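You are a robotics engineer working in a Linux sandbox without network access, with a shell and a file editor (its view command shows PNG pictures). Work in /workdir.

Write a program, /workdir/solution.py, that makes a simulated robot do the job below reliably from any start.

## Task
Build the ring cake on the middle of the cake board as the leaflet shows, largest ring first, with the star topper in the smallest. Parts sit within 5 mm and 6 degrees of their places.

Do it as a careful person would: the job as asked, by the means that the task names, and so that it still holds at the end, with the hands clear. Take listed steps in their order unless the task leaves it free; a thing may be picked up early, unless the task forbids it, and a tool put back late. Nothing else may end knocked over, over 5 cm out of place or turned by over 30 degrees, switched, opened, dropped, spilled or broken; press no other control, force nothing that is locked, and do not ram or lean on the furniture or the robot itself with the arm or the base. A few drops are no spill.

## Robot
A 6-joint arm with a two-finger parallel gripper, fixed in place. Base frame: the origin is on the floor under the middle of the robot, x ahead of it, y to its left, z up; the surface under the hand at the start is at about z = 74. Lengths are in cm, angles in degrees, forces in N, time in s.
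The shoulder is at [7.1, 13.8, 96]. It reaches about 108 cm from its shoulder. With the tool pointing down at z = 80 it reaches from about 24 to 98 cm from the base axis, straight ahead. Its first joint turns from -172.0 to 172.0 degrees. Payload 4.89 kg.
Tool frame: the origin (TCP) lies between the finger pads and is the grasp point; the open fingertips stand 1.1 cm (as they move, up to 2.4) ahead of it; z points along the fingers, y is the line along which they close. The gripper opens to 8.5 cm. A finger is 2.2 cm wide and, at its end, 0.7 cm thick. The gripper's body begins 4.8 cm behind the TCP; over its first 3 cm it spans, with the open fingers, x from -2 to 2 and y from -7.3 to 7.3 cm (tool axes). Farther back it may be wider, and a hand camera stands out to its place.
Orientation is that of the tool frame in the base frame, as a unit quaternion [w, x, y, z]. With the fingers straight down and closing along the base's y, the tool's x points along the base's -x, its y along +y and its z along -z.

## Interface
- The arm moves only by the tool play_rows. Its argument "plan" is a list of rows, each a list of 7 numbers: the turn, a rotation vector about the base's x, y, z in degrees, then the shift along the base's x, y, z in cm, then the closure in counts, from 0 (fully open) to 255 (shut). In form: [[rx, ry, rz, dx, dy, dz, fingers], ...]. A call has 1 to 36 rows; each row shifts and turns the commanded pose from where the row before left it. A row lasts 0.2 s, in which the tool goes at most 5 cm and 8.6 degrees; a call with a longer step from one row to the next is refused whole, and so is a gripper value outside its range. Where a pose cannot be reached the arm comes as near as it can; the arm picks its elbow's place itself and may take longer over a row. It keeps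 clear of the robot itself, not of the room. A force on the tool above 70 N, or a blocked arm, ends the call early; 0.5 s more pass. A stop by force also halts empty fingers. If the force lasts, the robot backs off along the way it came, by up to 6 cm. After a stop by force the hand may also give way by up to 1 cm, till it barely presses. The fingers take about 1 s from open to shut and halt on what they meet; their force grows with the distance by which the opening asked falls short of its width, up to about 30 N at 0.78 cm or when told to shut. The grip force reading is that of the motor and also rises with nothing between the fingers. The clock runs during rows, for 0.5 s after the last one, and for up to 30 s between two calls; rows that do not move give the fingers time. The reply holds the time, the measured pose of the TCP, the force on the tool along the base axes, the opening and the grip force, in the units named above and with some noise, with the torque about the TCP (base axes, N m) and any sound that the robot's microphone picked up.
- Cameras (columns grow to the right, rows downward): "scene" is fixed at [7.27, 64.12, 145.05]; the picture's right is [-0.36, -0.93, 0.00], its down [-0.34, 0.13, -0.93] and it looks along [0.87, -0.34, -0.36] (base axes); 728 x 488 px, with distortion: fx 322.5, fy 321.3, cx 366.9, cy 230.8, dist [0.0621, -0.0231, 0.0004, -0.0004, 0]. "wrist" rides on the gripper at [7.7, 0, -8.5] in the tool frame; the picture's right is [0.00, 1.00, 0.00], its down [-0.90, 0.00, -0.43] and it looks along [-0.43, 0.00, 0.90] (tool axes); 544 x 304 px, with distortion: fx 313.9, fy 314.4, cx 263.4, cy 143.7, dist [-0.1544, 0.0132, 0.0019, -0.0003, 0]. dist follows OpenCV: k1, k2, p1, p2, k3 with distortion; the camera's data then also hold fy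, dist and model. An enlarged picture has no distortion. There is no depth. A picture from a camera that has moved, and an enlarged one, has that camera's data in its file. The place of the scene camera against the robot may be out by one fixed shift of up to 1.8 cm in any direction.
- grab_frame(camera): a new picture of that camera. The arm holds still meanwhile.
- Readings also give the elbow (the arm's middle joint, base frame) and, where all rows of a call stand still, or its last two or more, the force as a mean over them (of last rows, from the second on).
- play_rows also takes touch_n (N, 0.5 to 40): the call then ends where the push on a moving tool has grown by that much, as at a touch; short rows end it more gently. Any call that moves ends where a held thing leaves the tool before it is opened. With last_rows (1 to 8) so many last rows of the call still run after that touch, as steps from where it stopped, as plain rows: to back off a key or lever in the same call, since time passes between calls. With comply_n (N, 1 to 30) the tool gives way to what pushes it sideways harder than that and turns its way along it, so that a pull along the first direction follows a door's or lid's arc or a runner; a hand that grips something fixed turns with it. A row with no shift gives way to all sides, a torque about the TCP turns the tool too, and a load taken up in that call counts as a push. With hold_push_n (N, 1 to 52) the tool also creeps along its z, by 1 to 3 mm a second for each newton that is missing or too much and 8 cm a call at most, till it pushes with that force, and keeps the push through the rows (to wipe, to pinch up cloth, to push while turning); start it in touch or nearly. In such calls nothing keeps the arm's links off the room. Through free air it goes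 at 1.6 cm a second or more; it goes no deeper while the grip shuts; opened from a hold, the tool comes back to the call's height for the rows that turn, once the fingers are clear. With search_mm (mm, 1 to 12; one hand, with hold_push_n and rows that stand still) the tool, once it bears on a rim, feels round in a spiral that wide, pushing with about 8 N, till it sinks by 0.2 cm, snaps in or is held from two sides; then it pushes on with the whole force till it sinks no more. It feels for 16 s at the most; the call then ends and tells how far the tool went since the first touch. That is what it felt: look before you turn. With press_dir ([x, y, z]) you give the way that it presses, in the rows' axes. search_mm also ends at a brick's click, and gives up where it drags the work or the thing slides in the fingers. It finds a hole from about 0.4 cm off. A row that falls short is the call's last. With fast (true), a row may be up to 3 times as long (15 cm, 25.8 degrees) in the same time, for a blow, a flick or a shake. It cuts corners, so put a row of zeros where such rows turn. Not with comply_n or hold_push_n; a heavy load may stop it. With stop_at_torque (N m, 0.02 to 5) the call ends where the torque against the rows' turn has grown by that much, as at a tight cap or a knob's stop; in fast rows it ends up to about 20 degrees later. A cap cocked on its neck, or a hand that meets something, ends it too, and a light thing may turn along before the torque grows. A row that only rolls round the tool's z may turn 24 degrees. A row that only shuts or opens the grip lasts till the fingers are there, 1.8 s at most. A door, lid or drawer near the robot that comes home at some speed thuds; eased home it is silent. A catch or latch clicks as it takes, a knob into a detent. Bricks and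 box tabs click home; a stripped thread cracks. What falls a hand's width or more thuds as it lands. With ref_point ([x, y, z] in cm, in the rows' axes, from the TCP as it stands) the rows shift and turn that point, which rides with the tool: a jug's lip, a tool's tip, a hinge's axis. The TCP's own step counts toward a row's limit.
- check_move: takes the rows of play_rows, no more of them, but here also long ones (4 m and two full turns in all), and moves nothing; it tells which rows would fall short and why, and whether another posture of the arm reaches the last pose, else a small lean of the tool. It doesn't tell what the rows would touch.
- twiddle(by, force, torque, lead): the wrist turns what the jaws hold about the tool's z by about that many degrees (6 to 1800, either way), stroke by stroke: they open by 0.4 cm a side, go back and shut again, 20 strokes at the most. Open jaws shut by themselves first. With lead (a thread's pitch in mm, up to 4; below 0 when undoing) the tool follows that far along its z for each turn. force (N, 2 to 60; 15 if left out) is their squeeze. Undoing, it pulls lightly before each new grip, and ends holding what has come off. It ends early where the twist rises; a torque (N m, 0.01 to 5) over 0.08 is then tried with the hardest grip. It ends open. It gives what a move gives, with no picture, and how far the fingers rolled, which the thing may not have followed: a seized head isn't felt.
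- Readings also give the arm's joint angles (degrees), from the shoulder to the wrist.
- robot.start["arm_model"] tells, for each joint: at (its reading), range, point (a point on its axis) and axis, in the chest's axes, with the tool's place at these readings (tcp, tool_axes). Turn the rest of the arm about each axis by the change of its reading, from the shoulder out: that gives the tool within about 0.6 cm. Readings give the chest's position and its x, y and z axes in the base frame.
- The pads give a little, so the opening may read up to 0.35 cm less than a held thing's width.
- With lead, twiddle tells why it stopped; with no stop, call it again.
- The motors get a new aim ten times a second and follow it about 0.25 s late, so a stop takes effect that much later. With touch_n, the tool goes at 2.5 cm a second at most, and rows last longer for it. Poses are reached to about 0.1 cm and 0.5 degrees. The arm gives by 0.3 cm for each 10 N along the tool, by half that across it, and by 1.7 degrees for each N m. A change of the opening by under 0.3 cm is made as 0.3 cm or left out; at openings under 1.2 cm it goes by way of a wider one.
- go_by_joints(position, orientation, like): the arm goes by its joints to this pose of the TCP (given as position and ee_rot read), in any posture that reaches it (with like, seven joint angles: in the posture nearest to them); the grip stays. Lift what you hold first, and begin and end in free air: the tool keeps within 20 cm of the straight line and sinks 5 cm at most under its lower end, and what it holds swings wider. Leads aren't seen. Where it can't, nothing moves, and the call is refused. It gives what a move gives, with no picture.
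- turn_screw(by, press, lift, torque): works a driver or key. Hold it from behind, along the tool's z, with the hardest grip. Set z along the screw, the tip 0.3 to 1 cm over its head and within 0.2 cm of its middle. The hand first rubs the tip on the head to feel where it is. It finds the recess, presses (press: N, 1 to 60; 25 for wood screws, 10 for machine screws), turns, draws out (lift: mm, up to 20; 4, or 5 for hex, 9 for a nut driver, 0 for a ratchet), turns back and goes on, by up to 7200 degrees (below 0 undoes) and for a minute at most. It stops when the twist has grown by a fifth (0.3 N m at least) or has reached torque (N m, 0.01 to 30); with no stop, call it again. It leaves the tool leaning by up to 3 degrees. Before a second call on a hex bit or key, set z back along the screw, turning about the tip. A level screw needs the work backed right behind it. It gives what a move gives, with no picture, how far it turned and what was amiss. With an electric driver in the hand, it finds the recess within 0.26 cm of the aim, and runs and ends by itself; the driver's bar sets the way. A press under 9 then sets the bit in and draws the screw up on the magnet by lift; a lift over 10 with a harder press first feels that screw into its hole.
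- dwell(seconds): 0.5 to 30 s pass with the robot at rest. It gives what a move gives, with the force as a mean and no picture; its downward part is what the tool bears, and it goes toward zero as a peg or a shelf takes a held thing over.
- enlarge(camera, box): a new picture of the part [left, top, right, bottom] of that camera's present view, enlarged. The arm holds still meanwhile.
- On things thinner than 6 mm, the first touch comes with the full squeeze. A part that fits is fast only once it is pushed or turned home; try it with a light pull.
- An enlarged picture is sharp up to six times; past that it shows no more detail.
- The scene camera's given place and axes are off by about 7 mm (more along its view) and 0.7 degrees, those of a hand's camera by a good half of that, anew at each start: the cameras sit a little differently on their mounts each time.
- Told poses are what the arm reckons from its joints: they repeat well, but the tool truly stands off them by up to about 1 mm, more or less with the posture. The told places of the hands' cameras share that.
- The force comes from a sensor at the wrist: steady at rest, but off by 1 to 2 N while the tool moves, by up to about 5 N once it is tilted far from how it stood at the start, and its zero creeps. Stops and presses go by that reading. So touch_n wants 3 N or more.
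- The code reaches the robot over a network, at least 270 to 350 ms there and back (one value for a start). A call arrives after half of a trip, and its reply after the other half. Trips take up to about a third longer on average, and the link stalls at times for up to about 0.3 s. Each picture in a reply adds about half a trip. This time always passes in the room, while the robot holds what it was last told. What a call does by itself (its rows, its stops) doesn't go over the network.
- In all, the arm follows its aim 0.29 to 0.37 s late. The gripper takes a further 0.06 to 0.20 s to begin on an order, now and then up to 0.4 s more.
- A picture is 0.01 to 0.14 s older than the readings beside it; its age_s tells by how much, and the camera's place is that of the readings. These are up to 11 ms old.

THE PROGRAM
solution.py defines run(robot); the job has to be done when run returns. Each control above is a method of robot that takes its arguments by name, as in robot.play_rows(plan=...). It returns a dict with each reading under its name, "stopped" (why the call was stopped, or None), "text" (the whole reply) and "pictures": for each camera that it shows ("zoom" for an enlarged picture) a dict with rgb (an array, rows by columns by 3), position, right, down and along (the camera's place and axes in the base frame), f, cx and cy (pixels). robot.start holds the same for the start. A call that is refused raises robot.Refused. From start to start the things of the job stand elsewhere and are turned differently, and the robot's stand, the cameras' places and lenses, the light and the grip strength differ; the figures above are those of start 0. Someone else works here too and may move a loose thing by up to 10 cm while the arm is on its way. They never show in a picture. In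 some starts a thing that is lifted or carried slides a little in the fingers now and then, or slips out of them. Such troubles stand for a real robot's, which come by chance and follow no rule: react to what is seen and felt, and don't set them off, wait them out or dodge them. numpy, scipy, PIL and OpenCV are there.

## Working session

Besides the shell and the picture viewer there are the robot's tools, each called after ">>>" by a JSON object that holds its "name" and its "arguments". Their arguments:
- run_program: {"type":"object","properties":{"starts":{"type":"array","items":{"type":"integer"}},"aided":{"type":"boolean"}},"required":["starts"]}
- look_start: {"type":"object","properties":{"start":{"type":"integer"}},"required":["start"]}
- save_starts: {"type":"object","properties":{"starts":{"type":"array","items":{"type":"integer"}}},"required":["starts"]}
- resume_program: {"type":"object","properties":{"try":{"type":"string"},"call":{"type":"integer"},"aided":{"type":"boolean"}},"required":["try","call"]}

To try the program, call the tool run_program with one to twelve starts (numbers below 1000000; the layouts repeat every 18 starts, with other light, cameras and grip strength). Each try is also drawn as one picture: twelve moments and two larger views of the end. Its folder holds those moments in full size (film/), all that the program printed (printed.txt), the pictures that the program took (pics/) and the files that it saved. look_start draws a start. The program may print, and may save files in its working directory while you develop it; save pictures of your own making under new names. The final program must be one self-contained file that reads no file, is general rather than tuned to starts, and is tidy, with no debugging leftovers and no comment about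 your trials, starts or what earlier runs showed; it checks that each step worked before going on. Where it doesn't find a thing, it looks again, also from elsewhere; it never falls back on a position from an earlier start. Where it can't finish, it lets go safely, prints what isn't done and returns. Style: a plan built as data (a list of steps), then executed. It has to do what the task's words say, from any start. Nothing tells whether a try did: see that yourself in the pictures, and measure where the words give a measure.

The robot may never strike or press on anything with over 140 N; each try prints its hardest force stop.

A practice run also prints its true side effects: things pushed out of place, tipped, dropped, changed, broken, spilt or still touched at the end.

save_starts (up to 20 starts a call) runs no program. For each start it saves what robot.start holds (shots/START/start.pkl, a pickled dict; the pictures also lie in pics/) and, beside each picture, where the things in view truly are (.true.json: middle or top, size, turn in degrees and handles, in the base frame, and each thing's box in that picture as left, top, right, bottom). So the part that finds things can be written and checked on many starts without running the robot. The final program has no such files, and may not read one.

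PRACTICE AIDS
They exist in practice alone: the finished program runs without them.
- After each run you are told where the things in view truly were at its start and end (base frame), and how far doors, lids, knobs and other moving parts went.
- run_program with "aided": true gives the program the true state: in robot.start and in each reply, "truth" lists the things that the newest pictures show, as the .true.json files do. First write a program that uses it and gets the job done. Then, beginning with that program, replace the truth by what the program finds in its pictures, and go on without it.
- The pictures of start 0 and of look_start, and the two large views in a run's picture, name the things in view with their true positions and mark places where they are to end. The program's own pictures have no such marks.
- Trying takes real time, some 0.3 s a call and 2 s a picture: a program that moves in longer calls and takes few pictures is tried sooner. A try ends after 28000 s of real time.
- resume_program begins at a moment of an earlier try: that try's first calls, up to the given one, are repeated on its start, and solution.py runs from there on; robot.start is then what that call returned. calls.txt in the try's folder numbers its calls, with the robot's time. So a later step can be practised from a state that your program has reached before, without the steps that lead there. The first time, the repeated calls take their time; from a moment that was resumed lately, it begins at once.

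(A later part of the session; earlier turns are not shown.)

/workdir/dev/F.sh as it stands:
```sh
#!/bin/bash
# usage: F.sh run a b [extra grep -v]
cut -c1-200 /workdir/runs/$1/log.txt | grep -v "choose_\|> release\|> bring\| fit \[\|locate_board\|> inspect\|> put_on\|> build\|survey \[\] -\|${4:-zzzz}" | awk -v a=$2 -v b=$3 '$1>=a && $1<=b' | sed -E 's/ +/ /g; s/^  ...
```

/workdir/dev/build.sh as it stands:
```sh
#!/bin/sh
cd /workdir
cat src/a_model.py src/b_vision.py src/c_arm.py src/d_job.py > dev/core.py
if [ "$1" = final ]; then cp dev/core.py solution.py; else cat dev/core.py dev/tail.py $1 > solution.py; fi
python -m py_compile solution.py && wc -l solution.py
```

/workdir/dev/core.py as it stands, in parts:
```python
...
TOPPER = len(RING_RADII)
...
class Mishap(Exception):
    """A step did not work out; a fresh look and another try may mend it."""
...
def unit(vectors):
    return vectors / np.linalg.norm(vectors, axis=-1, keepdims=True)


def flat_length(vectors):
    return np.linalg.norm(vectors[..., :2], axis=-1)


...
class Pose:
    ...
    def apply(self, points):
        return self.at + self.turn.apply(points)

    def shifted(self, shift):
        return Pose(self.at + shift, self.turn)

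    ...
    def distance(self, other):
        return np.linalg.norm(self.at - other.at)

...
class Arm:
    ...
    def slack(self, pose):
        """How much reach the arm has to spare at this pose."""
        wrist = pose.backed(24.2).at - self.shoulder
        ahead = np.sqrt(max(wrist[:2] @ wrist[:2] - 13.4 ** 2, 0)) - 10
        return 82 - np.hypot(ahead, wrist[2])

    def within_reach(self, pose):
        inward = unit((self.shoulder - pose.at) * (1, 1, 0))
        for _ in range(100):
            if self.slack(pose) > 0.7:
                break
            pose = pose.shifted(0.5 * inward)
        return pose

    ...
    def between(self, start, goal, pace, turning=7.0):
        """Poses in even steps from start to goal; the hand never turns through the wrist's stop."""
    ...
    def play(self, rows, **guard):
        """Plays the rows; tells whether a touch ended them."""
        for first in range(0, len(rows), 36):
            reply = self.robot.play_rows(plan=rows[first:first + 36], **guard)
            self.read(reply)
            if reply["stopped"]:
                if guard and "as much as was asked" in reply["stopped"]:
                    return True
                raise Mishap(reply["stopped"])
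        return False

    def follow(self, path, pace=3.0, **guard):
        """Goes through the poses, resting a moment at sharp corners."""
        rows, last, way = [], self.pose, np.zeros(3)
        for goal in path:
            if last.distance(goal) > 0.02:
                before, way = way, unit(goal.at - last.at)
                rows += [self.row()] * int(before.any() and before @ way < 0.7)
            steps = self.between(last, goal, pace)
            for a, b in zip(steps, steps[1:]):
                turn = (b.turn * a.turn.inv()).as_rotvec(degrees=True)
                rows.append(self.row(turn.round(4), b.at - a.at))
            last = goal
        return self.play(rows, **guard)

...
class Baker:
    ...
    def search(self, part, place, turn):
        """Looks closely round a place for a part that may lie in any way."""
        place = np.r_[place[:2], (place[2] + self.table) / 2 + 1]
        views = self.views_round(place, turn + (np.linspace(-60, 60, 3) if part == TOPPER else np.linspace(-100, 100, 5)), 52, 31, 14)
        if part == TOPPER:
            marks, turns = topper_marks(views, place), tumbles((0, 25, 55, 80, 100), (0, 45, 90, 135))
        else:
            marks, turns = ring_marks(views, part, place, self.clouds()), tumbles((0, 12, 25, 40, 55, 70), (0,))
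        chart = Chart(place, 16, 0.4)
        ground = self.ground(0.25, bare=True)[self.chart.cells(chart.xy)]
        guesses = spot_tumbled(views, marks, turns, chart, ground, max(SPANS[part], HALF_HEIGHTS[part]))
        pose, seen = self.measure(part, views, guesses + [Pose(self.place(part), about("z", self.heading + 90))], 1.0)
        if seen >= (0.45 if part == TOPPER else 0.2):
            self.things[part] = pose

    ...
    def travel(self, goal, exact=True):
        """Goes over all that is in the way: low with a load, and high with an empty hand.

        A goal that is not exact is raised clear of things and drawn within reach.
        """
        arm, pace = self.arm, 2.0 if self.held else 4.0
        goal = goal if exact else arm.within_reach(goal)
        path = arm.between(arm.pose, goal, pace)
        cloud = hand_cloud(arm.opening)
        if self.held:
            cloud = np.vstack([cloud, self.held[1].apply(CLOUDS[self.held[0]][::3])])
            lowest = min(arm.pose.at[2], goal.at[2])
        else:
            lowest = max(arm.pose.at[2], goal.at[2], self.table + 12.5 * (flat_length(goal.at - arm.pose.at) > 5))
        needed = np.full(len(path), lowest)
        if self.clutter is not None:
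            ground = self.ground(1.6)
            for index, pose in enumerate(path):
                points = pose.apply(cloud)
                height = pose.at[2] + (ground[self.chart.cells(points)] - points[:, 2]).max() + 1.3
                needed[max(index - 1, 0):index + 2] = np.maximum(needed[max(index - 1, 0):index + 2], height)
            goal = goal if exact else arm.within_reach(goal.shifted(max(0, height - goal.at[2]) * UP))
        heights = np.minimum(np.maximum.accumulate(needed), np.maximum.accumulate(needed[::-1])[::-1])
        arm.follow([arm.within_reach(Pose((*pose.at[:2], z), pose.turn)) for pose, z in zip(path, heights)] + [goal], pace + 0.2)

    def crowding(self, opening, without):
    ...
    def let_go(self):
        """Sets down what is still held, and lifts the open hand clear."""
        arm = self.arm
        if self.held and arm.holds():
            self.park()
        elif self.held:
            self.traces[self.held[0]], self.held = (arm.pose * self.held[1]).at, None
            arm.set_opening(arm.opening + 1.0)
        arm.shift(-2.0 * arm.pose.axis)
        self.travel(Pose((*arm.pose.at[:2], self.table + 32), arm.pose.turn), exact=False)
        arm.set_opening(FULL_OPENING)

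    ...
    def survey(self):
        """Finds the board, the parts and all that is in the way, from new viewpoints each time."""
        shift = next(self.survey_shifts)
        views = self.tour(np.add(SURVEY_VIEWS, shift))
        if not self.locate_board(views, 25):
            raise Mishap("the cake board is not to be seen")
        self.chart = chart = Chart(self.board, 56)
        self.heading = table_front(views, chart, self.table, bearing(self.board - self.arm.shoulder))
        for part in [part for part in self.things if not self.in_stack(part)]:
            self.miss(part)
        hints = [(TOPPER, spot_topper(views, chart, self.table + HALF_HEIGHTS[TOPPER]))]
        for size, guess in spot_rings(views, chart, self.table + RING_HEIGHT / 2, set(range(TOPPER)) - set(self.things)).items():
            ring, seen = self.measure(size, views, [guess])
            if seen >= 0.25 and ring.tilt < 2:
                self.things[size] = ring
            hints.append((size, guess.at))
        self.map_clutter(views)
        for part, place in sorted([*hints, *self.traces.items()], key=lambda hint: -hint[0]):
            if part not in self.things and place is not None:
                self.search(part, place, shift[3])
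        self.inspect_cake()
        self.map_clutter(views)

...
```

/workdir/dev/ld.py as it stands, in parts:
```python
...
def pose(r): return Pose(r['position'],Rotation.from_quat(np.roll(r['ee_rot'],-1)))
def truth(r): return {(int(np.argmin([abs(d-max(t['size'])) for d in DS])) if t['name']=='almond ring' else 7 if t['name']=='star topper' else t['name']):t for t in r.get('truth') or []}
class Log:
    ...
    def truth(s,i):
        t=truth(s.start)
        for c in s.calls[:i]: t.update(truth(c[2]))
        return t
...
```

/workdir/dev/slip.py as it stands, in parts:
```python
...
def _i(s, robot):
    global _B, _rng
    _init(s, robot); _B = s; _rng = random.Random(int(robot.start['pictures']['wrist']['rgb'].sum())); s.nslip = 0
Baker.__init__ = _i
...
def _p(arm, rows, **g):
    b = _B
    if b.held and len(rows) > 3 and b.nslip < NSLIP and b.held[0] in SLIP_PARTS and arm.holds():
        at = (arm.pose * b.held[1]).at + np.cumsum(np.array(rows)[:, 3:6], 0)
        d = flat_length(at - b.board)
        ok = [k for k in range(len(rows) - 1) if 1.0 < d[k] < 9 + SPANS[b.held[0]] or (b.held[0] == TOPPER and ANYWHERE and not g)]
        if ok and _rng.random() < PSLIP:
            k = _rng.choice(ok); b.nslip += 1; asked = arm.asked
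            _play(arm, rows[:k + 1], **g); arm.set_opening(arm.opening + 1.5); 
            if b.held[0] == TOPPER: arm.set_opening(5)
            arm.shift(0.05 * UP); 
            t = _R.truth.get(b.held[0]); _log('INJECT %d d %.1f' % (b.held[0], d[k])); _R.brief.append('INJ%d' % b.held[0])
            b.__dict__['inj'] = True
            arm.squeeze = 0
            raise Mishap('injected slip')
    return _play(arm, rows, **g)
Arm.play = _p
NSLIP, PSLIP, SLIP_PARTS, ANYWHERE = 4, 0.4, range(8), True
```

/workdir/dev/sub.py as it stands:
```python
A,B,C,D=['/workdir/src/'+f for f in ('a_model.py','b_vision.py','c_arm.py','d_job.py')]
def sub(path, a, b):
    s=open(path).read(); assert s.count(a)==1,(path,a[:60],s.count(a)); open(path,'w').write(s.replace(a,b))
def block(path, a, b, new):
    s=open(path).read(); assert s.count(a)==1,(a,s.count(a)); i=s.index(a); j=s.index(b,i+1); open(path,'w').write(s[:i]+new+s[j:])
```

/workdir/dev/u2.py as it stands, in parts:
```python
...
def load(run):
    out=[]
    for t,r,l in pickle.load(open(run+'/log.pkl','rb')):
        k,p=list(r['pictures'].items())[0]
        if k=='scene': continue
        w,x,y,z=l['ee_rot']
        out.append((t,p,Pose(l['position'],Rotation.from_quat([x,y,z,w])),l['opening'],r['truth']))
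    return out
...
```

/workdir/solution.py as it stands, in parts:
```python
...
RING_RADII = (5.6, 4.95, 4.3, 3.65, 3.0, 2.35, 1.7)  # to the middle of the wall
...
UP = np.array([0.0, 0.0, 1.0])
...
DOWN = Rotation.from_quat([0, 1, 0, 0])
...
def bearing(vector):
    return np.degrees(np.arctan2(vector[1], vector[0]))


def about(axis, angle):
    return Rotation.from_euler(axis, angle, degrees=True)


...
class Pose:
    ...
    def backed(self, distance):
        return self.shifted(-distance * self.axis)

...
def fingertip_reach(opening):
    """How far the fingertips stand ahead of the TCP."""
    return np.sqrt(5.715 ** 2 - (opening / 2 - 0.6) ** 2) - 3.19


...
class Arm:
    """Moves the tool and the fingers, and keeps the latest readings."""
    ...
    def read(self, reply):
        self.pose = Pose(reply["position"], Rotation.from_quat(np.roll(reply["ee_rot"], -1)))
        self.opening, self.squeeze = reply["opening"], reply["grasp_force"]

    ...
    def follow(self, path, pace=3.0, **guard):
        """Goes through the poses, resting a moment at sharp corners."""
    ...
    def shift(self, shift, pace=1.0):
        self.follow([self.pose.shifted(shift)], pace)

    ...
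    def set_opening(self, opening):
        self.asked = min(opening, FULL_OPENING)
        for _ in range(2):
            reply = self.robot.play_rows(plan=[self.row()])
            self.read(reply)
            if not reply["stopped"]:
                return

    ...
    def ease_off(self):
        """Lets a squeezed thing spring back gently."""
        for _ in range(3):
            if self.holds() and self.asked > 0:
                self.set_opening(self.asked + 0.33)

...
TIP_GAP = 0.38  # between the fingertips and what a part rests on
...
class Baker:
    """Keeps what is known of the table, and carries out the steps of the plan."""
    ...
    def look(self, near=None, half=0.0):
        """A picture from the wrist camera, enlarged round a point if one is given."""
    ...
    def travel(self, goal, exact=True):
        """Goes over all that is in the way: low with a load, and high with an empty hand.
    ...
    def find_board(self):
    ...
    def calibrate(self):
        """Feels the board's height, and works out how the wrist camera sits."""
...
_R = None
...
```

```bash
cd /workdir && cat dev/exp1.py | head -40; echo ....; cat dev/exp4.py | head -50; ls -la --time-style=full-iso dev/exp*.py dev/aided*.py
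```

```text
def _run(robot):
    arm = Arm(robot)
    def T(r): return {(int(np.argmin([abs(d - max(t['size'])) for d in _DS])) if t['name'] == 'almond ring' else t['name']): t for t in r.get('truth') or []}
    tr = T(robot.start)
    b = Baker(robot); b.arm = arm
    b.find_board(); b.calibrate()
    def tryplay(f, *a):
        try: f(*a)
        except Mishap as e: _log('   mishap %s' % str(e)[:50])
    for size, w in ((6, 5.2), (5, 6.5)):
        c = np.array(tr[size]['centre']); c[2] = b.table + 0.75
        yaw = bearing(c - arm.shoulder)
        arm.set_opening(w + 1.6)
        g = Pose(c, about('z', yaw)) * Pose((0, 0, TIP_GAP - 0.75), DOWN).backed(fingertip_reach(w))
        b.travel(g.backed(3)); arm.follow([g], 0.5); b.look()
        for under in (0.1, 0.2, 0.3, 0.4, 0.55, 0.7):
            aim = w - under
            tryplay(arm.set_opening, aim + 1.08, aim + .72, aim + .36, aim)
            rec = [(arm.opening, arm.squeeze)]
            for k in range(2):
                tryplay(arm.set_opening, aim); rec.append((arm.opening, arm.squeeze))
            tryplay(arm.shift, 1.0 * UP, 0.5); rec.append((arm.opening, arm.squeeze))
            tryplay(arm.shift, [1.5, 0, 0], 2); tryplay(arm.shift, [-1.5, 0, 0], 2); rec.append((arm.opening, arm.squeeze))
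            b.look()
            tryplay(arm.follow, [g], 0.3)
            tryplay(arm.set_opening, w + 1.6)
            b.look()
            _log('size %d aim %.2f %s' % (size, aim, rec))
        arm.shift(8 * UP)
....

def _run(robot):
    arm = Arm(robot)
    def T(r): return {(int(np.argmin([abs(d - max(t['size'])) for d in _DS])) if t['name'] == 'almond ring' else t['name']): t for t in r.get('truth') or []}
    tr = T(robot.start)
    b = Baker(robot); b.arm = arm
    b.find_board(); b.calibrate(); k = b.stiffness; print('k', round(k))
    def do(f, *a):
        try: f(*a); s = ''
        except Mishap as e: s = '!'
        return '%s%.2f/%.1f' % (s, arm.opening, arm.squeeze)
    def order(*openings):
        rows = []
        for arm.asked in openings: rows.append(arm.row())
        arm.play(rows)
    def where(size):
        b.look(); c = np.array(_R.truth[size]['centre']); c[2] = b.table + 0.75
        return c
    for size in (6, 5, 4, 3, 2, 1, 0):
        w = (1.85, 1.85, 1.88, 1.88, 1.9, 2.1, 5.25)[size]; side = (*RING_RADII[:5], 2.15, 0)[size]; F = (9, 8, 7, 6, 5, 4, 0)[size]
        c = np.array(tr[size]['centre']); c[2] = b.table + 0.75
        op = w + (1.0 if size == 5 else 1.3); yaw = bearing(c - arm.shoulder)
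        def G(c): return Pose(c, about('z', yaw)) * Pose((0, side, TIP_GAP - 0.75), DOWN).backed(fingertip_reach(w))
        arm.set_opening(op); b.travel(G(c).backed(3)); g = G(where(size)); arm.follow([g.backed(3)]); arm.follow([g], 0.5)
        for n in range(8 if size > 4 else 5):
            rec = []
            if size == 6:
                aim = w + 0.05
                for _ in range(12):
                    order(aim + 0.36); rec.append(do(order, aim))
                    if arm.squeeze > 1.1: break
                    aim -= 0.02 if arm.squeeze > 0.4 else 0.04
                rec = ['%.2f' % aim] + rec[-3:]
                p = g.shifted(4 * UP)
                rec += [do(arm.follow, [p], 0.6), do(arm.follow, [Pose(p.at + (-3, 3, 3), about('z', 30) * p.turn), p], 2.0)]
            else:
                aim = w - F / k
                rec += [do(arm.set_opening, aim + 0.72, aim + 0.36, aim), do(arm.shift, 1.0 * UP, 0.3)]
            rec.append(do(arm.follow, [g], 0.3))
            do(order, op)
            _log('size %d %s' % (size, ' '.join(rec)))
        arm.shift(3 * UP); b.look(); arm.shift(6 * UP)
-rw-r--r-- 1 agent agent 5152 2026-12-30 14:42:30.890479394 +0000 dev/aided1.py
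-rw-r--r-- 1 agent agent 5412 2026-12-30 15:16:37.272942490 +0000 dev/aided2.py
-rw-r--r-- 1 agent agent 1483 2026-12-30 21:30:57.424394301 +0000 dev/exp1.py
-rw-r--r-- 1 agent agent 2200 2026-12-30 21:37:28.332420090 +0000 dev/exp2.py
-rw-r--r-- 1 agent agent 1170 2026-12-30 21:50:59.309568346 +0000 dev/exp3.py
-rw-r--r-- 1 agent agent 2156 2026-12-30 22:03:48.694251941 +0000 dev/exp4.py
-rw-r--r-- 1 agent agent 1751 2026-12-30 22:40:38.718440463 +0000 dev/exp5.py
-rw-r--r-- 1 agent agent 3393 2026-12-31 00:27:15.564456311 +0000 dev/exp6.py
```

```bash
cd /workdir && cat > dev/exp7.py <<'E'

def _run(robot):
    arm = Arm(robot)
    def T(r): return {(int(np.argmin([abs(d - max(t['size'])) for d in _DS])) if t['name'] == 'almond ring' else t['name']): t for t in r.get('truth') or []}
    tr = T(robot.start)
    b = Baker(robot); b.arm = arm
    b.find_board(); b.calibrate()
    def creep():
        aim = 2.0; rec = []
        while aim > 1.0:
            arm.set_opening(aim + 0.36); arm.set_opening(aim)
            if arm.squeeze > 0.5: rec.append((round(aim, 2), arm.opening, arm.squeeze))
            if arm.squeeze > 1.1: break
            aim -= 0.04
        return rec
    size = 2
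    c = np.array(tr[size]['centre']); c[2] = b.table + 0.75
    yaw = bearing(c - arm.shoulder)
    g = Pose(c, about('z', yaw)) * Pose((0, RING_RADII[size], TIP_GAP - 0.75), DOWN).backed(fingertip_reach(1.75))
    arm.set_opening(3.6); b.travel(g.backed(3)); arm.follow([g], 0.5); b.look(c, 8)
    for force in (4, 9, 16, 60):
        print('contact', creep())
        rec = []
        while arm.squeeze < force and arm.asked > 0:
            arm.set_opening(max(arm.asked - 0.31, 0)); rec.append((round(arm.asked, 2), arm.opening, arm.squeeze))
        robot.dwell(seconds=5); arm.set_opening(arm.asked); print('  squeeze', rec, arm.opening, arm.squeeze)
        for _ in range(6): arm.ease_off() if arm.asked > 0 else arm.set_opening(0.5)
        arm.set_opening(3.6); b.look(c, 8); print('  ', _R.truth[size])
    print('contact', creep())
    arm.set_opening(3.6); arm.shift(8 * UP); b.look(c, 8)
E
dev/build.sh dev/exp7.py; python - <<'E'
s=open('/workdir/solution.py').read()
print(s.count('_run = run'), s.rfind('def _run')>s.rfind('_run = run'))
E
```

```text
1428 solution.py
1 True
```

>>> {"name": "run_program", "arguments": {"starts": [4,6], "aided": true}}

```text
start 4: the program ran to its end; ended at 259 s after 137 calls; force stops 0; side effects: rc ring2 broken; picture: runs/024_start4/film.png
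truly, at the start (base frame, cm): cake board middle [70.0, -8.0, 74.6], turned -90.0 degrees; almond ring middle [73.5, 12.7, 74.7], turned -7.0 degrees; almond ring middle [74.1, -27.7, 74.7], turned 33.0 degrees; almond ring middle [58.0, -25.5, 74.7], turned 62.0 degrees; almond ring middle [58.5, 10.6, 74.7], turned 93.0 degrees; almond ring middle [53.0, -11.0, 74.7], turned 124.0 degrees; almond ring middle [60.0, 22.2, 74.7], turned -172.0 degrees; almond ring middle [55.4, 0.2, 74.7], turned -144.0 degrees; star topper middle [67.1, -41.9, 78.0], turned -161.0 degrees; topper rest middle [64.5, -35.2, 74.8], turned 0.0 degrees
truly, at the end (base frame, cm): cake board middle [70.0, -8.0, 74.6], turned -90.0 degrees; almond ring middle [73.5, 12.7, 74.7], turned -7.0 degrees; almond ring middle [74.1, -27.7, 74.7], turned 33.0 degrees; almond ring middle [58.0, -25.5, 74.7], turned 62.0 degrees; almond ring middle [58.5, 10.6, 74.7], turned 93.0 degrees; almond ring middle [53.0, -11.0, 74.7], turned 124.0 degrees; almond ring middle [60.0, 22.2, 74.7], turned -172.0 degrees; almond ring middle [55.4, 0.2, 74.7], turned -144.0 degrees; topper rest middle [64.5, -35.2, 74.8], turned 0.0 degrees; leaflet middle [95.3, -2.5, 87.3], turned -95.0 degrees
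contact [(1.84, 1.89, 2.3)]
  squeeze [(1.53, 1.81, 10.7)] 1.81 11.1
   {'name': 'almond ring', 'centre': [58.0, -25.5, 74.7], 'size': [10.6, 10.6, 1.5], 'yaw': 62.0, 'tilt': 0, 'foot_top_z': [74.0, 75.5]}
contact [(1.88, 1.89, 1.3)]
  squeeze [(1.57, 1.85, 10.1)] 1.81 10.3
   {'name': 'almond ring', 'centre': [58.0, -25.5, 74.7], 'size': [10.6, 10.6, 1.5], 'yaw': 62.0, 'tilt': 0, 'foot_top_z': [74.0, 75.5]}
contact [(1.92, 1.89, 0.8), (1.84, 1.89, 2.1)]
  squeeze [(1.53, 1.81, 11.2), (1.22, 1.81, 19.8)] 1.81 20.0
   {'name': 'almond ring', 'centre': [58.0, -25.5, 74.7], 'size': [10.6, 10.6, 1.5], 'yaw': 62.0, 'tilt': 0, 'foot_top_z': [74.0, 75.5]}
contact [(1.84, 1.89, 2.2)]
  squeeze [(1.53, 1.81, 11.1), (1.22, 1.81, 20.0), (0.91, 1.63, 36.3), (0.6, 1.55, 36.6), (0.29, 1.52, 36.5), (0, 1.52, 36.6)] 1.52 35.3
   {'name': 'almond ring', 'centre': [58.0, -25.5, 74.7], 'size': [10.6, 10.6, 1.5], 'yaw': 62.0, 'tilt': 0, 'foot_top_z': [74.0, 75.5]}
contact [(1.6, 1.59, 1.1), (1.52, 1.59, 2.5)]
takes 0 [] 251s

start 6: the program ran to its end; ended at 233 s after 128 calls; force stops 0; side effects: none; picture: runs/024_start6/film.png
truly, at the start (base frame, cm): cake board middle [79.1, -11.9, 74.6], turned -88.0 degrees; almond ring middle [83.8, 10.6, 74.7], turned 1.0 degrees; almond ring middle [83.5, -31.5, 74.7], turned 31.0 degrees; almond ring middle [68.0, -30.5, 74.7], turned 62.0 degrees; almond ring middle [65.4, 4.9, 74.7], turned 89.0 degrees; almond ring middle [63.0, -16.0, 74.7], turned 124.0 degrees; almond ring middle [65.0, 16.0, 74.7], turned 88.0 degrees; almond ring middle [65.5, -5.4, 74.7], turned -161.0 degrees; star topper middle [66.2, -45.6, 78.0], turned -71.0 degrees
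truly, at the end (base frame, cm): cake board middle [79.1, -11.9, 74.6], turned -88.0 degrees; almond ring middle [83.8, 10.6, 74.7], turned 1.0 degrees; almond ring middle [83.5, -31.5, 74.7], turned 31.0 degrees; almond ring middle [68.0, -30.5, 74.7], turned 62.0 degrees; almond ring middle [65.4, 4.9, 74.7], turned 89.0 degrees; almond ring middle [63.0, -16.0, 74.7], turned 124.0 degrees; almond ring middle [65.0, 16.0, 74.7], turned 88.0 degrees; almond ring middle [65.5, -5.4, 74.7], turned -161.0 degrees; star topper middle [66.2, -45.6, 78.0], turned -71.0 degrees; topper rest middle [74.5, -40.2, 74.8], turned 0.0 degrees; leaflet middle [106.6, -14.4, 87.3], turned -82.0 degrees
contact [(1.88, 1.94, 0.7), (1.84, 1.86, 1.8)]
  squeeze [(1.53, 1.82, 7.0)] 1.82 6.7
   {'name': 'almond ring', 'centre': [68.0, -30.5, 74.7], 'size': [10.6, 10.6, 1.5], 'yaw': 62.0, 'tilt': 0, 'foot_top_z': [74.0, 75.5]}
contact [(1.84, 1.86, 1.1), (1.8, 1.86, 2.1)]
  squeeze [(1.49, 1.82, 7.1), (1.18, 1.79, 11.7)] 1.79 11.6
   {'name': 'almond ring', 'centre': [68.0, -30.5, 74.7], 'size': [10.6, 10.6, 1.5], 'yaw': 62.0, 'tilt': 0, 'foot_top_z': [74.0, 75.5]}
contact [(1.84, 1.86, 1.7)]
  squeeze [(1.53, 1.82, 7.1), (1.22, 1.79, 11.5), (0.91, 1.79, 21.0)] 1.79 21.0
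   {'name': 'almond ring', 'centre': [68.0, -30.5, 74.7], 'size': [10.6, 10.6, 1.5], 'yaw': 62.0, 'tilt': 0, 'foot_top_z': [74.0, 75.5]}
contact [(1.84, 1.86, 1.4)]
  squeeze [(1.53, 1.82, 6.7), (1.22, 1.79, 11.6), (0.91, 1.79, 20.2), (0.6, 1.79, 21.2), (0.29, 1.79, 21.1), (0, 1.79, 20.3)] 1.79 20.7
   {'name': 'almond ring', 'centre': [68.0, -30.5, 74.7], 'size': [10.6, 10.6, 1.5], 'yaw': 62.0, 'tilt': 0, 'foot_top_z': [74.0, 75.5]}
contact [(1.84, 1.86, 1.5)]
takes 0 [] 236s
```

```bash
cd /workdir && grep "pinch \[" runs/02[03]_*/log.txt | awk '{f=$NF; sub(/\)/,"",f); if (f+0>16.4) print}' | sed -E 's/ +/ /g; s/([0-9]\.[0-9]{2})[0-9]+/\1/g'; cat > dev/p1.py <<'E'
import sys,pickle,glob,re
import numpy as np
for d in sorted(glob.glob('/workdir/runs/02[03]_*')):
    s,calls=pickle.load(open(d+'/calls.pkl','rb')); L=open(d+'/log.txt').read().split('\n')
    ends=[int(l.split()[0]) for l in L if ' pinch [' in l and '5.35' not in l]
    out=[]; worst=(0,0)
    for e in ends:
        f=[calls[i-1][2].get('grasp_force',0) for i in range(e-3,e+1)]
        if f[-1]>16.4: out.append((e,[(round(8.53*(1-calls[i-1][1]['plan'][-1][6]/255),2),calls[i-1][2]['opening'],calls[i-1][2]['grasp_force']) for i in range(e-3,e+1) if 'plan' in calls[i-1][1]]))
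        for n,k,r in calls[e-1:e+12]:
            if 'plan' in k and r['grasp_force']>2: worst=max(worst,(round(r['opening']-8.53*(1-k['plan'][-1][6]/255),2),r['grasp_force']))
    print(d[14:],'worst shortfall',worst,out)
E
python dev/p1.py
```

```text
runs/020_start2/log.txt: 69 139 pinch [2.0, 8] -> None (1.33, 1.61, 16.7)
runs/020_start2/log.txt:106 205 pinch [2.0, 7] -> None (1.46, 1.75, 20.5)
runs/020_start2/log.txt:180 337 pinch [2.05, 5] -> None (1.48, 1.75, 16.6)
runs/020_start2/log.txt:214 398 pinch [2.1, 4] -> None (1.59, 1.85, 16.5)
runs/023_start23/log.txt:437 787 pinch [2.0, 7] -> None (1.33, 1.76, 21.3)
020_start10 worst shortfall (0.3, 15.4) []
020_start12 worst shortfall (0.56, 14.7) []
020_start13 worst shortfall (0.34, 12.4) []
020_start15 worst shortfall (0.3, 13.7) []
020_start17 worst shortfall (0.3, 13.5) []
020_start2 worst shortfall (0.28, 20.5) [(69, [(1.67, 1.71, 1.0), (2.01, 2.03, 0.0), (1.65, 1.68, 2.5), (1.34, 1.61, 16.7)]), (106, [(1.83, 1.89, 0.0), (2.13, 2.17, 0.1), (1.77, 1.85, 3.3), (1.47, 1.75, 20.5)]), (180, [(1.82, 1.89, 0.6), (2.16, 2.2, 0.1), (1.8, 1.85, 2.7), (1.49, 1.75, 16.6)]), (214, [(1.95, 1.96, 0.0), (2.26, 2.24, 0.1), (1.9, 1.93, 1.7), (1.59, 1.85, 16.5)])]
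020_start4 worst shortfall (0.32, 10.8) []
020_start8 worst shortfall (0.3, 11.9) []
023_start19 worst shortfall (0.3, 15.2) []
023_start20 worst shortfall (0.33, 9.2) []
023_start21 worst shortfall (0.6, 12.4) []
023_start22 worst shortfall (0.32, 9.7) []
023_start23 worst shortfall (0.42, 21.4) [(437, [(1.7, 1.72, 0.1), (2.01, 2.0, 0.0), (1.65, 1.67, 3.0), (1.34, 1.76, 21.3)])]
023_start24 worst shortfall (0.32, 8.1) []
023_start26 worst shortfall (0.38, 14.9) []
023_start28 worst shortfall (0.43, 12.7) []
```

```bash
cd /workdir && python - <<'E'
s=open('dev/exp7.py').read()
i=s.index('    for force in (4')
s=s[:i]+'''    rec = creep(); a0 = rec[-1][0]; print(rec)
    for d in np.arange(0.05, 0.5, 0.05):
        arm.set_opening(a0 - d + 0.31 + 0.32); arm.set_opening(a0 - d + 0.31); arm.set_opening(a0 - d); f = (arm.opening, arm.squeeze)
        if d > 0.2: pass
        arm.set_opening(a0 - d - 0.31); g2 = (arm.opening, arm.squeeze)
        robot.dwell(seconds=3); arm.set_opening(arm.asked); h = (arm.opening, arm.squeeze)
        arm.set_opening(a0 - d); arm.set_opening(a0 - d + 0.31); arm.set_opening(a0 + 0.4); arm.set_opening(a0)
        print('%.2f' % d, f, g2, h, 'after', arm.opening, arm.squeeze)
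        if arm.squeeze < 0.5: break
    arm.set_opening(3.6); arm.shift(8 * UP)
'''
open('dev/exp8.py','w').write(s)
E
dev/build.sh dev/exp8.py
```

```text
1428 solution.py
```

>>> {"name": "run_program", "arguments": {"starts": [2,23,10], "aided": true}}

```text
start 2: the program ran to its end; ended at 123 s after 60 calls; force stops 0; side effects: none; picture: runs/025_start2/film.png
truly, at the start (base frame, cm): cake board middle [85.0, -13.0, 74.6], turned -90.0 degrees; almond ring middle [92.8, 6.7, 74.7], turned -9.0 degrees; almond ring middle [90.2, -35.8, 74.7], turned 3.0 degrees; almond ring middle [73.0, -30.5, 74.7], turned 62.0 degrees; almond ring middle [76.4, 4.7, 74.7], turned 114.0 degrees; almond ring middle [68.0, -16.0, 74.7], turned 124.0 degrees; almond ring middle [71.5, 17.4, 74.7], turned -88.0 degrees; almond ring middle [65.2, -3.8, 74.7], turned 177.0 degrees; star topper middle [78.5, -47.5, 78.0], turned 168.0 degrees; topper rest middle [79.5, -40.2, 74.8], turned 0.0 degrees
truly, at the end (base frame, cm): cake board middle [85.0, -13.0, 74.6], turned -90.0 degrees; almond ring middle [92.8, 6.7, 74.7], turned -9.0 degrees; almond ring middle [90.2, -35.8, 74.7], turned 3.0 degrees; almond ring middle [73.1, -30.5, 74.7], turned 62.0 degrees; almond ring middle [76.4, 4.7, 74.7], turned 114.0 degrees; almond ring middle [68.0, -16.0, 74.7], turned 124.0 degrees; almond ring middle [71.5, 17.4, 74.7], turned -88.0 degrees; almond ring middle [65.2, -3.8, 74.7], turned 177.0 degrees; star topper middle [78.5, -47.5, 78.0], turned 168.0 degrees; topper rest middle [79.5, -40.2, 74.8], turned 0.0 degrees; leaflet middle [115.8, -25.4, 87.3], turned -86.0 degrees
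[(1.84, 1.89, 2.2)]
0.05 (1.85, 3.4) (1.75, 17.3) (1.75, 16.6) after 1.89 1.2
0.10 (1.78, 1.5) (1.68, 16.3) (1.68, 17.1) after 1.78 0.3
takes 0 [] 122s

start 23: the program ran to its end; ended at 175 s after 89 calls; force stops 0; side effects: none; picture: runs/025_start23/film.png
truly, at the start (base frame, cm): cake board middle [75.0, -18.0, 74.6], turned -90.0 degrees; almond ring middle [79.4, 2.8, 74.7], turned -8.0 degrees; almond ring middle [81.2, -36.4, 74.7], turned 40.0 degrees; almond ring middle [63.0, -35.5, 74.7], turned 62.0 degrees; almond ring middle [63.0, -1.5, 74.7], turned 93.0 degrees; almond ring middle [58.0, -21.0, 74.7], turned 124.0 degrees; almond ring middle [59.2, 9.2, 74.7], turned 136.0 degrees; almond ring middle [57.2, -11.2, 74.7], turned -167.0 degrees; star topper middle [69.3, -53.0, 78.0], turned 38.0 degrees; red tape gun middle [70.4, 25.0, 76.9], turned 0.0 degrees; brown carton right bottom flap middle [59.8, 44.0, 74.4], turned to -0.0 degrees (shut 90.0, open 0.0); brown carton back bottom flap middle [59.4, 47.5, 75.1], turned to 0.0 degrees (shut 90.0, open 0.0); brown carton right wall middle [68.0, 44.0, 74.4], turned to 2.0 degrees (shut 90.0, open 0.0)
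truly, at the end (base frame, cm): cake board middle [75.0, -18.0, 74.6], turned -90.0 degrees; almond ring middle [79.4, 2.8, 74.7], turned -8.0 degrees; almond ring middle [81.2, -36.4, 74.7], turned 40.0 degrees; almond ring middle [62.9, -35.5, 74.7], turned 62.0 degrees; almond ring middle [63.0, -1.5, 74.7], turned 93.0 degrees; almond ring middle [58.0, -21.0, 74.7], turned 124.0 degrees; almond ring middle [59.2, 9.2, 74.7], turned 136.0 degrees; almond ring middle [57.2, -11.2, 74.7], turned -167.0 degrees; star topper middle [69.3, -53.0, 78.0], turned 38.0 degrees; topper rest middle [69.5, -45.2, 74.8], turned 0.0 degrees; leaflet middle [103.1, -28.3, 87.3], turned -84.0 degrees
truly, parts that move: brown carton right bottom flap turns from 90 (shut) to 0 (open) degrees: -0 at the start, -0 to -0 on the way, -0 at the end; brown carton back bottom flap turns from 90 (shut) to 0 (open) degrees: 0 at the start, 0 to 0 on the way, 0 at the end; brown carton right wall turns from 90 (shut) to 0 (open) degrees: 2 at the start, 2 to 2 on the way, 2 at the end
[(1.92, 1.87, 1.0), (1.84, 1.87, 2.5)]
0.05 (1.85, 3.4) (1.8, 17.0) (1.8, 17.1) after 1.87 1.4
0.10 (1.85, 4.8) (1.8, 21.9) (1.76, 22.0) after 1.87 2.2
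0.15 (1.85, 8.3) (1.76, 23.1) (1.76, 22.4) after 1.87 2.3
0.20 (1.8, 9.0) (1.76, 23.4) (1.76, 23.1) after 1.87 0.7
0.25 (1.8, 12.7) (1.76, 24.3) (1.76, 23.8) after 1.87 0.3
takes 0 [] 189s

start 10: the program ran to its end; ended at 53 s after 22 calls; force stops 0; side effects: none; picture: runs/025_start10/film.png
truly, at the start (base frame, cm): cake board middle [40.3, -65.7, 74.6], turned -135.0 degrees; almond ring middle [61.0, -53.4, 74.7], turned -39.0 degrees; almond ring middle [29.6, -81.5, 74.7], turned -21.0 degrees; almond ring middle [18.0, -67.1, 74.7], turned 29.0 degrees; almond ring middle [40.2, -42.5, 74.7], turned 50.0 degrees; almond ring middle [26.2, -55.9, 74.7], turned 79.0 degrees; almond ring middle [51.7, -36.0, 74.7], turned -76.0 degrees; almond ring middle [34.6, -50.8, 74.7], turned 133.0 degrees; star topper middle [15.4, -89.0, 78.0], turned 49.0 degrees; topper rest middle [17.2, -81.1, 74.8], turned -45.0 degrees
truly, at the end (base frame, cm): cake board middle [47.4, -72.4, 74.6], turned -135.0 degrees; almond ring middle [61.0, -53.4, 74.7], turned -39.0 degrees; almond ring middle [29.6, -81.5, 74.7], turned -21.0 degrees; almond ring middle [18.0, -67.1, 74.7], turned 29.0 degrees; almond ring middle [40.2, -42.5, 74.7], turned 50.0 degrees; almond ring middle [26.2, -55.9, 74.7], turned 79.0 degrees; almond ring middle [51.7, -36.0, 74.7], turned -76.0 degrees; almond ring middle [34.6, -50.8, 74.7], turned 133.0 degrees; star topper middle [15.4, -89.0, 78.0], turned 49.0 degrees; red tape gun middle [67.5, -32.0, 76.9], turned -45.0 degrees
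Traceback (most recent call last):
  File "solution.py", line 1393, in run
    try: _run(_R)
         ~~~~^^^^
  File "solution.py", line 1405, in _run
    b.find_board(); b.calibrate()
                    ~~~~~~~~~~~^^
  File "solution.py", line 1370, in g
    try: r = f(*a, **k)
             ~^^^^^^^^^
  File "solution.py", line 1243, in calibrate
    raise Mishap("the board was not seen to stay in place")
<run_path>.Mishap: the board was not seen to stay in place

takes 0 ['calibrate@22:the board was not seen to stay in place'] 48s
```

```bash
cd /workdir && for d in runs/01[0-4]_*; do echo "$d $(grep -c '!!.*70 N' $d/log.txt 2>/dev/null) $(grep -c 'size ' $d/log.txt 2>/dev/null)"; done | tr '\n' ';'; echo; grep -h "size " runs/011_start1/log.txt runs/011_start10/log.txt | cut -c10-150 | awk 'NR%2==0' | head -44; cat dev/exp5.py | tail -22
```

```text
runs/010_start14  ;runs/011_start0 0 0;runs/011_start1 0 0;runs/011_start10 0 0;runs/011_start14 0 0;runs/012_start1 0 12;runs/012_start14 0 12;runs/013_start0 0 14;runs/013_start1 0 14;runs/013_start10 0 14;runs/013_start19 0 14;runs/014_start1 0 20;runs/014_start10 0 20;runs/014_start19 0 20;
        for arm.asked in openings: rows.append(arm.row())
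        arm.play(rows)
    def where(size):
        b.look(); c = np.array(_R.truth[size]['centre']); c[2] = b.table + 0.75
        return c
    for size in (5, 4, 3, 2, 1):
        w = (1.85, 1.85, 1.95, 1.95, 2.0, 2.2, 5.25)[size]; side = (*RING_RADII[:5], 2.15, 0)[size]
        c = np.array(tr[size]['centre']); c[2] = b.table + 0.75
        op = w + (0.9 if size == 5 else 1.2); yaw = bearing(c - arm.shoulder)
        def G(c): return Pose(c, about('z', yaw)) * Pose((0, side, TIP_GAP - 0.75), DOWN).backed(fingertip_reach(w))
        arm.set_opening(op); b.travel(G(c).backed(3)); g = G(where(size)); arm.follow([g.backed(3)]); arm.follow([g], 0.5)
        aim = w + 0.05
        for n in range(8):
            rec = []
            for _ in range(12):
                rec.append(do(order, aim + 0.36, aim))
                if arm.squeeze > 0.6: break
                aim -= 0.05
            rec = ['%.2f' % aim] + rec[-2:] + [do(order, aim - 0.3), do(arm.shift, 1.0 * UP, 0.3), do(arm.follow, [g], 0.3)]
            do(order, op); aim += 0.03
            _log('size %d %s' % (size, ' '.join(rec)))
        arm.shift(3 * UP); b.look(); arm.shift(6 * UP)
```

```bash
cd /workdir && for d in runs/01[2-5]_*; do echo "$d: $(grep -h 'size ' $d/log.txt | wc -l) lines, pops $(grep -h 'size ' $d/log.txt | grep -c '!')  $(grep -c '!!' $d/log.txt)"; done; grep -h "size " runs/014_start1/log.txt runs/014_start19/log.txt | cut -c10-130 | awk 'NR%2==0' | head -24; grep -h "size .*!" runs/015_*/log.txt | cut -c10-130 | head -20; grep -c "70 N" runs/01[6-9]*/log.txt runs/02[0-3]*/log.txt | grep -v ":0"
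```

```text
runs/012_start1: 12 lines, pops 0  6
runs/012_start14: 12 lines, pops 0  2
runs/013_start0: 14 lines, pops 0  7
runs/013_start1: 14 lines, pops 0  14
runs/013_start10: 14 lines, pops 0  4
runs/013_start19: 14 lines, pops 0  16
runs/014_start1: 20 lines, pops 7  7
runs/014_start10: 20 lines, pops 0  0
runs/014_start19: 20 lines, pops 0  0
runs/015_start1: 41 lines, pops 3  20
runs/015_start10: 0 lines, pops 0  0
 size 6 5.31/0.0 4.99/10.8 4.99/10.5 4.99/9.7
 size 6 5.31/0.0 4.96/10.9 4.96/10.9 4.96/10.4
 size 6 5.31/0.0 4.64/33.5 !4.80/0.0 4.83/0.1
 size 6 5.38/0.0 4.83/0.0 4.83/0.0 4.83/0.1
 size 6 5.31/0.1 4.83/0.1 4.83/0.2 4.83/0.3
 size 5 6.69/0.0 !6.34/8.0 6.34/8.6 6.34/8.7
 size 5 6.75/0.1 !6.14/2.6 6.14/2.1 6.14/1.7
 size 5 6.72/0.0 6.14/2.1 6.14/2.0 6.14/2.1
 size 5 6.75/0.0 !6.14/1.9 6.14/2.2 6.14/1.9
 size 5 6.72/0.2 6.05/4.8 6.05/5.1 6.05/4.8
 size 6 5.36/0.1 4.99/11.3 4.99/11.5 4.99/11.8
 size 6 5.36/0.1 4.99/9.8 4.99/10.1 4.99/9.4
 size 6 5.31/0.1 4.96/10.6 4.96/10.6 4.96/11.0
 size 6 5.36/0.0 4.99/8.3 4.99/8.5 4.99/8.3
 size 6 5.31/0.1 4.96/8.4 4.96/8.3 4.96/7.7
 size 5 6.75/0.0 6.32/10.7 6.32/10.8 6.32/10.8
 size 5 6.72/0.0 6.32/10.9 6.27/10.1 6.27/10.5
 size 5 6.72/0.0 6.32/10.5 6.32/11.3 6.32/10.1
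 size 5 6.72/0.1 6.27/11.1 6.27/10.3 6.27/10.8
 size 5 6.72/0.1 6.32/10.6 6.27/10.1 6.27/10.5
 size 5 2.94/0.0 !2.56/1.1 2.05/3.2
 size 3 !1.89/6.1 1.82/5.2 1.82/4.9
 size 3 2.72/0.0 !1.82/2.0 1.82/1.2
runs/018_start7/log.txt:1
runs/019_start14/log.txt:3
runs/019_start6/log.txt:3
runs/023_start21/log.txt:1
```

```bash
cd /workdir/dev && python - <<'E'
from ld import *
L=Log('023_start26')
for i in range(440,492):
    n,k,r=L.calls[i-1]
    if n=='play_rows' and (len(k['plan'])>1): print(i,len(k['plan']),pose(r),r['joint angles'],[r[key] for key in r if 'reach' in key])
print(L.start['arm_model'])
E
./F.sh 023_start26 440 470
```

```text
440 11 P([ 66.03 -30.86  95.86] y29 t12.4) [-43.0, 24.4, 0.0, 89.5, 117.8, 78.2, -71.8] []
443 11 P([ 72.75 -35.69  95.95] y79 t12.5) [-41.8, 41.0, 0.0, 59.8, 94.1, 79.3, -121.7] []
447 13 P([ 70.84 -29.05  87.47] y45 t28.4) [-44.7, 34.7, 0.0, 89.8, 124.6, 61.5, -89.7] []
450 15 P([ 70.78 -15.    87.47] y-45 t28.8) [-20.4, 28.4, 0.0, 109.6, 164.6, 101.6, 22.5] []
454 19 P([ 71.59 -24.58  83.88] y38 t9.5) [-33.7, 40.0, 0.0, 79.8, 112.6, 83.8, -71.9] []
456 16 P([ 71.38 -24.1   80.88] y38 t9.7) [-33.6, 41.7, 0.0, 82.1, 116.7, 83.5, -71.4] []
472 5 P([ 71.37 -24.09  83.4 ] y38 t9.7) [-33.6, 39.8, 0.0, 81.1, 113.7, 83.5, -71.4] []
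473 12 P([ 66.89 -32.25  80.01] y15 t29.7) [-31.7, 50.7, 0.0, 67.1, 96.6, 111.4, -42.8] []
475 2 P([ 67.1  -32.48  80.2 ] y15 t43.0) [-29.7, 58.9, 0.0, 52.7, 77.5, 118.1, -35.8] []
476 31 P([ 67.1  -32.48  77.12] y15 t43.1) [-29.7, 61.0, 0.0, 53.4, 80.2, 118.1, -35.8] []
479 3 P([ 69.05 -31.98  79.33] y15 t43.1) [-28.7, 62.3, 0.0, 47.1, 74.9, 117.5, -34.9] []
480 23 P([ 68.96 -31.95 106.23] y15 t42.9) [-28.7, 64.1, 0.0, 3.4, 33.1, 117.5, -35.0] ['row 7 (row 7: joint 3 at its end (1 is at the shoulder); short by 1.9 cm and 0.0 degrees)']
482 14 P([ 68.73 -31.84 107.05] y15 t42.6) [-28.7, 63.4, 0.0, 3.4, 32.8, 117.4, -35.0] ['row 1 (row 1: joint 3 at its end (1 is at the shoulder); short by 1.1 cm and 0.0 degrees)']
484 10 P([ 68.59 -31.84 107.49] y15 t42.6) [-28.8, 64.1, 0.0, 1.2, 31.4, 117.5, -35.1] ['row 1 (row 1: joint 3 at its end (1 is at the shoulder); short by 0.6 cm and 0.0 degrees)']
486 10 P([ 69.88 -41.02 108.17] y15 t0.4) [-42.8, 36.7, 0.0, 50.0, 87.2, 90.1, -57.8] []
488 8 P([ 52.78 -41.07 108.17] y15 t0.2) [-53.8, 16.2, 0.0, 80.3, 96.5, 89.8, -68.7] []
490 10 P([ 52.88 -14.99 108.11] y15 t0.1) [-33.5, -1.8, 0.0, 100.9, 99.2, 90.1, -48.3] []
{'at': [3.01, 3.67, 0.0, 110.54, 114.13, 89.75, 3.01], 'range': [[-170.0, 170.0], [-95.0, 112.0], [0.0, 0.0], [2.0, 164.0], [-66.0, 273.0], [-170.0, 170.0], [-175.0, 175.0]], 'point': [[6.0, 0.0, 0.0], [5.28, 13.78, 0.0], [5.28, 13.78, 0.0], [8.68, 0.84, 42.41], [44.38, 2.72, 26.34], [43.71, 15.4, 26.34], [53.68, 15.97, 16.33]], 'axis': [[0.0, 0.0, 1.0], [-0.0525, 0.9986, 0.0], [0.0, 0.0, 0.0], [-0.0525, 0.9986, 0.0], [0.0525, -0.9986, 0.0], [-0.9986, -0.0525, 0.0014], [-0.0016, 0.0043, -1.0]], 'slides': [False, False, False, False, False, False, False], 'tcp': [53.66, 16.03, 2.12], 'tool_axes': [[-1.0, 0.0001, 0.0016], [0.0001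, 1.0, 0.0043], [-0.0016, 0.0043, -1.0]]}
445 measure [2, 1.0] -> (P([ 73.98 -26.96 77.63] y-40 t34.8), 0.38) 
452 inspect_cake None 0:0.11 1:0.07 2:6.38 doubt []
452 > set_aside [2]
452 > take [2, 2.5]
462 truth 2 [73.9, -27.0, 77.7] yaw 62.0 tilt 37
470 truth 2 [74.0, -27.0, 77.7] yaw 64.0 tilt 37
```

```bash
cd /workdir/dev && cat > e2.py <<'E'
from sub import *
block(C,'        wrist = pose.backed(24.2)','    def within_reach','''        wrist = pose.backed(24.2).at - self.shoulder
        left = about("z", bearing(wrist) + np.degrees(np.arccos(min(13.4 / flat_length(wrist), 1)))).apply([1, 0, 0])
        return 82 - np.linalg.norm(wrist - 13.4 * left - 10 * unit(np.cross(pose.axis, left)))

''')
block(C,'        for first in range(0, len(rows), 36):','    def follow','''        for first in range(0, len(rows), 36):
            plan = rows[first:first + 36]
            goal = self.pose.shifted(np.sum(plan, 0)[3:6])
            reply = self.robot.play_rows(plan=plan, **guard)
            self.read(reply)
            if guard and "as much as was asked" in (reply["stopped"] or ""):
                return True
            if reply["stopped"] or self.pose.distance(goal) > 1.5:
                raise Mishap(reply["stopped"] or "the arm fell short of its goal")
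        return False

''')
sub(D,'''        arm.follow([arm.within_reach(Pose((*pose.at[:2], z), pose.turn)) for pose, z in zip(path, heights)] + [goal], pace + 0.2)
''','''        path = [arm.pose, *(Pose((*pose.at[:2], z), pose.turn) for pose, z in zip(path, heights)), goal]
        arm.follow([arm.within_reach(step) for ends in zip(path, path[1:]) for step in arm.between(*ends, pace)[1:]], pace + 0.2)
''')
sub(D,'self.travel(Pose((*arm.pose.at[:2], self.table + 32), arm.pose.turn), exact=False)','self.travel(Pose((*arm.pose.at[:2], self.table + 32), about("z", arm.pose.yaw) * DOWN), exact=False)')
sub(D,'(0.45 if part == TOPPER else 0.2)','(0.45 if part == TOPPER else 0.15)')
sub(D,'if seen >= 0.25 and ring.tilt < 2','if seen >= 0.2 and ring.tilt < 2')
E
python e2.py; cd ..; dev/build.sh; cd dev; cat > k1.py <<'E'
from ld import *
import glob
E=[]
for run in ('023_start26','023_start19','023_start28','023_start21'):
    L=Log(run); a=Arm.__new__(Arm); a.shoulder=np.add(L.start["chest position"], L.start["arm_model"]["point"][0])
    e=[];dev=[]
    last=pose(L.start)
    for n,k,r in L.calls:
        if 'joint angles' in r:
            q=np.radians(r['joint angles'][3]); d=np.sqrt(42.5**2+39.2**2+2*42.5*39.2*np.cos(q)); e.append((82-a.slack(pose(r))-d,d,pose(r).tilt))
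            if 'plan' in k and not r['stopped']: dev.append(np.linalg.norm(last.at+np.sum(k['plan'],0)[3:6]-pose(r).at))
            last=pose(r)
    e=np.array(e); print(run,np.percentile(e[:,0],[0,5,50,95,100]),'tilted',np.percentile(e[e[:,2]>20,0],[0,50,100]),'dmax',e[:,1].max(),np.sort(dev)[-6:])
E
python k1.py
```

```text
1401 solution.py
023_start26 [-0.07 -0.04 -0.    0.05  0.07] tilted [-0.05  0.    0.07] dmax 81.6955276458766 [ 0.15  0.17  0.17 16.87 42.83 45.88]
023_start19 [-0.08 -0.06 -0.01  0.03  0.06] tilted [-0.06 -0.01  0.05] dmax 81.61603283784635 [0.13 0.13 0.13 0.13 0.14 0.16]
023_start28 [-0.05 -0.02  0.02  0.06  0.08] tilted [-0.05  0.02  0.08] dmax 81.6955276458766 [0.13 0.14 0.14 0.15 0.16 0.17]
023_start21 [-0.08 -0.03  0.01  0.06  0.12] tilted [-0.05  0.02  0.07] dmax 77.27948091614739 [0.14 0.14 0.15 0.16 0.17 0.18]
```

```bash
cd /workdir && python - <<'E'
s=open('dev/slip.py').read()
s=s.replace("s.nslip = 0","s.nslip = collections.Counter()").replace("b.nslip < NSLIP and","b.nslip[b.held[0]] < NSLIP and").replace("b.nslip += 1","b.nslip[b.held[0]] += 1")
s=s.replace("NSLIP, PSLIP, SLIP_PARTS, ANYWHERE = 4, 0.4, range(8), True","NSLIP, PSLIP, SLIP_PARTS, ANYWHERE = 1, 0.6, (5, 6, 7), True")
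open('dev/slip2.py','w').write(s)
E
dev/build.sh dev/slip2.py
```

```text
1429 solution.py
```

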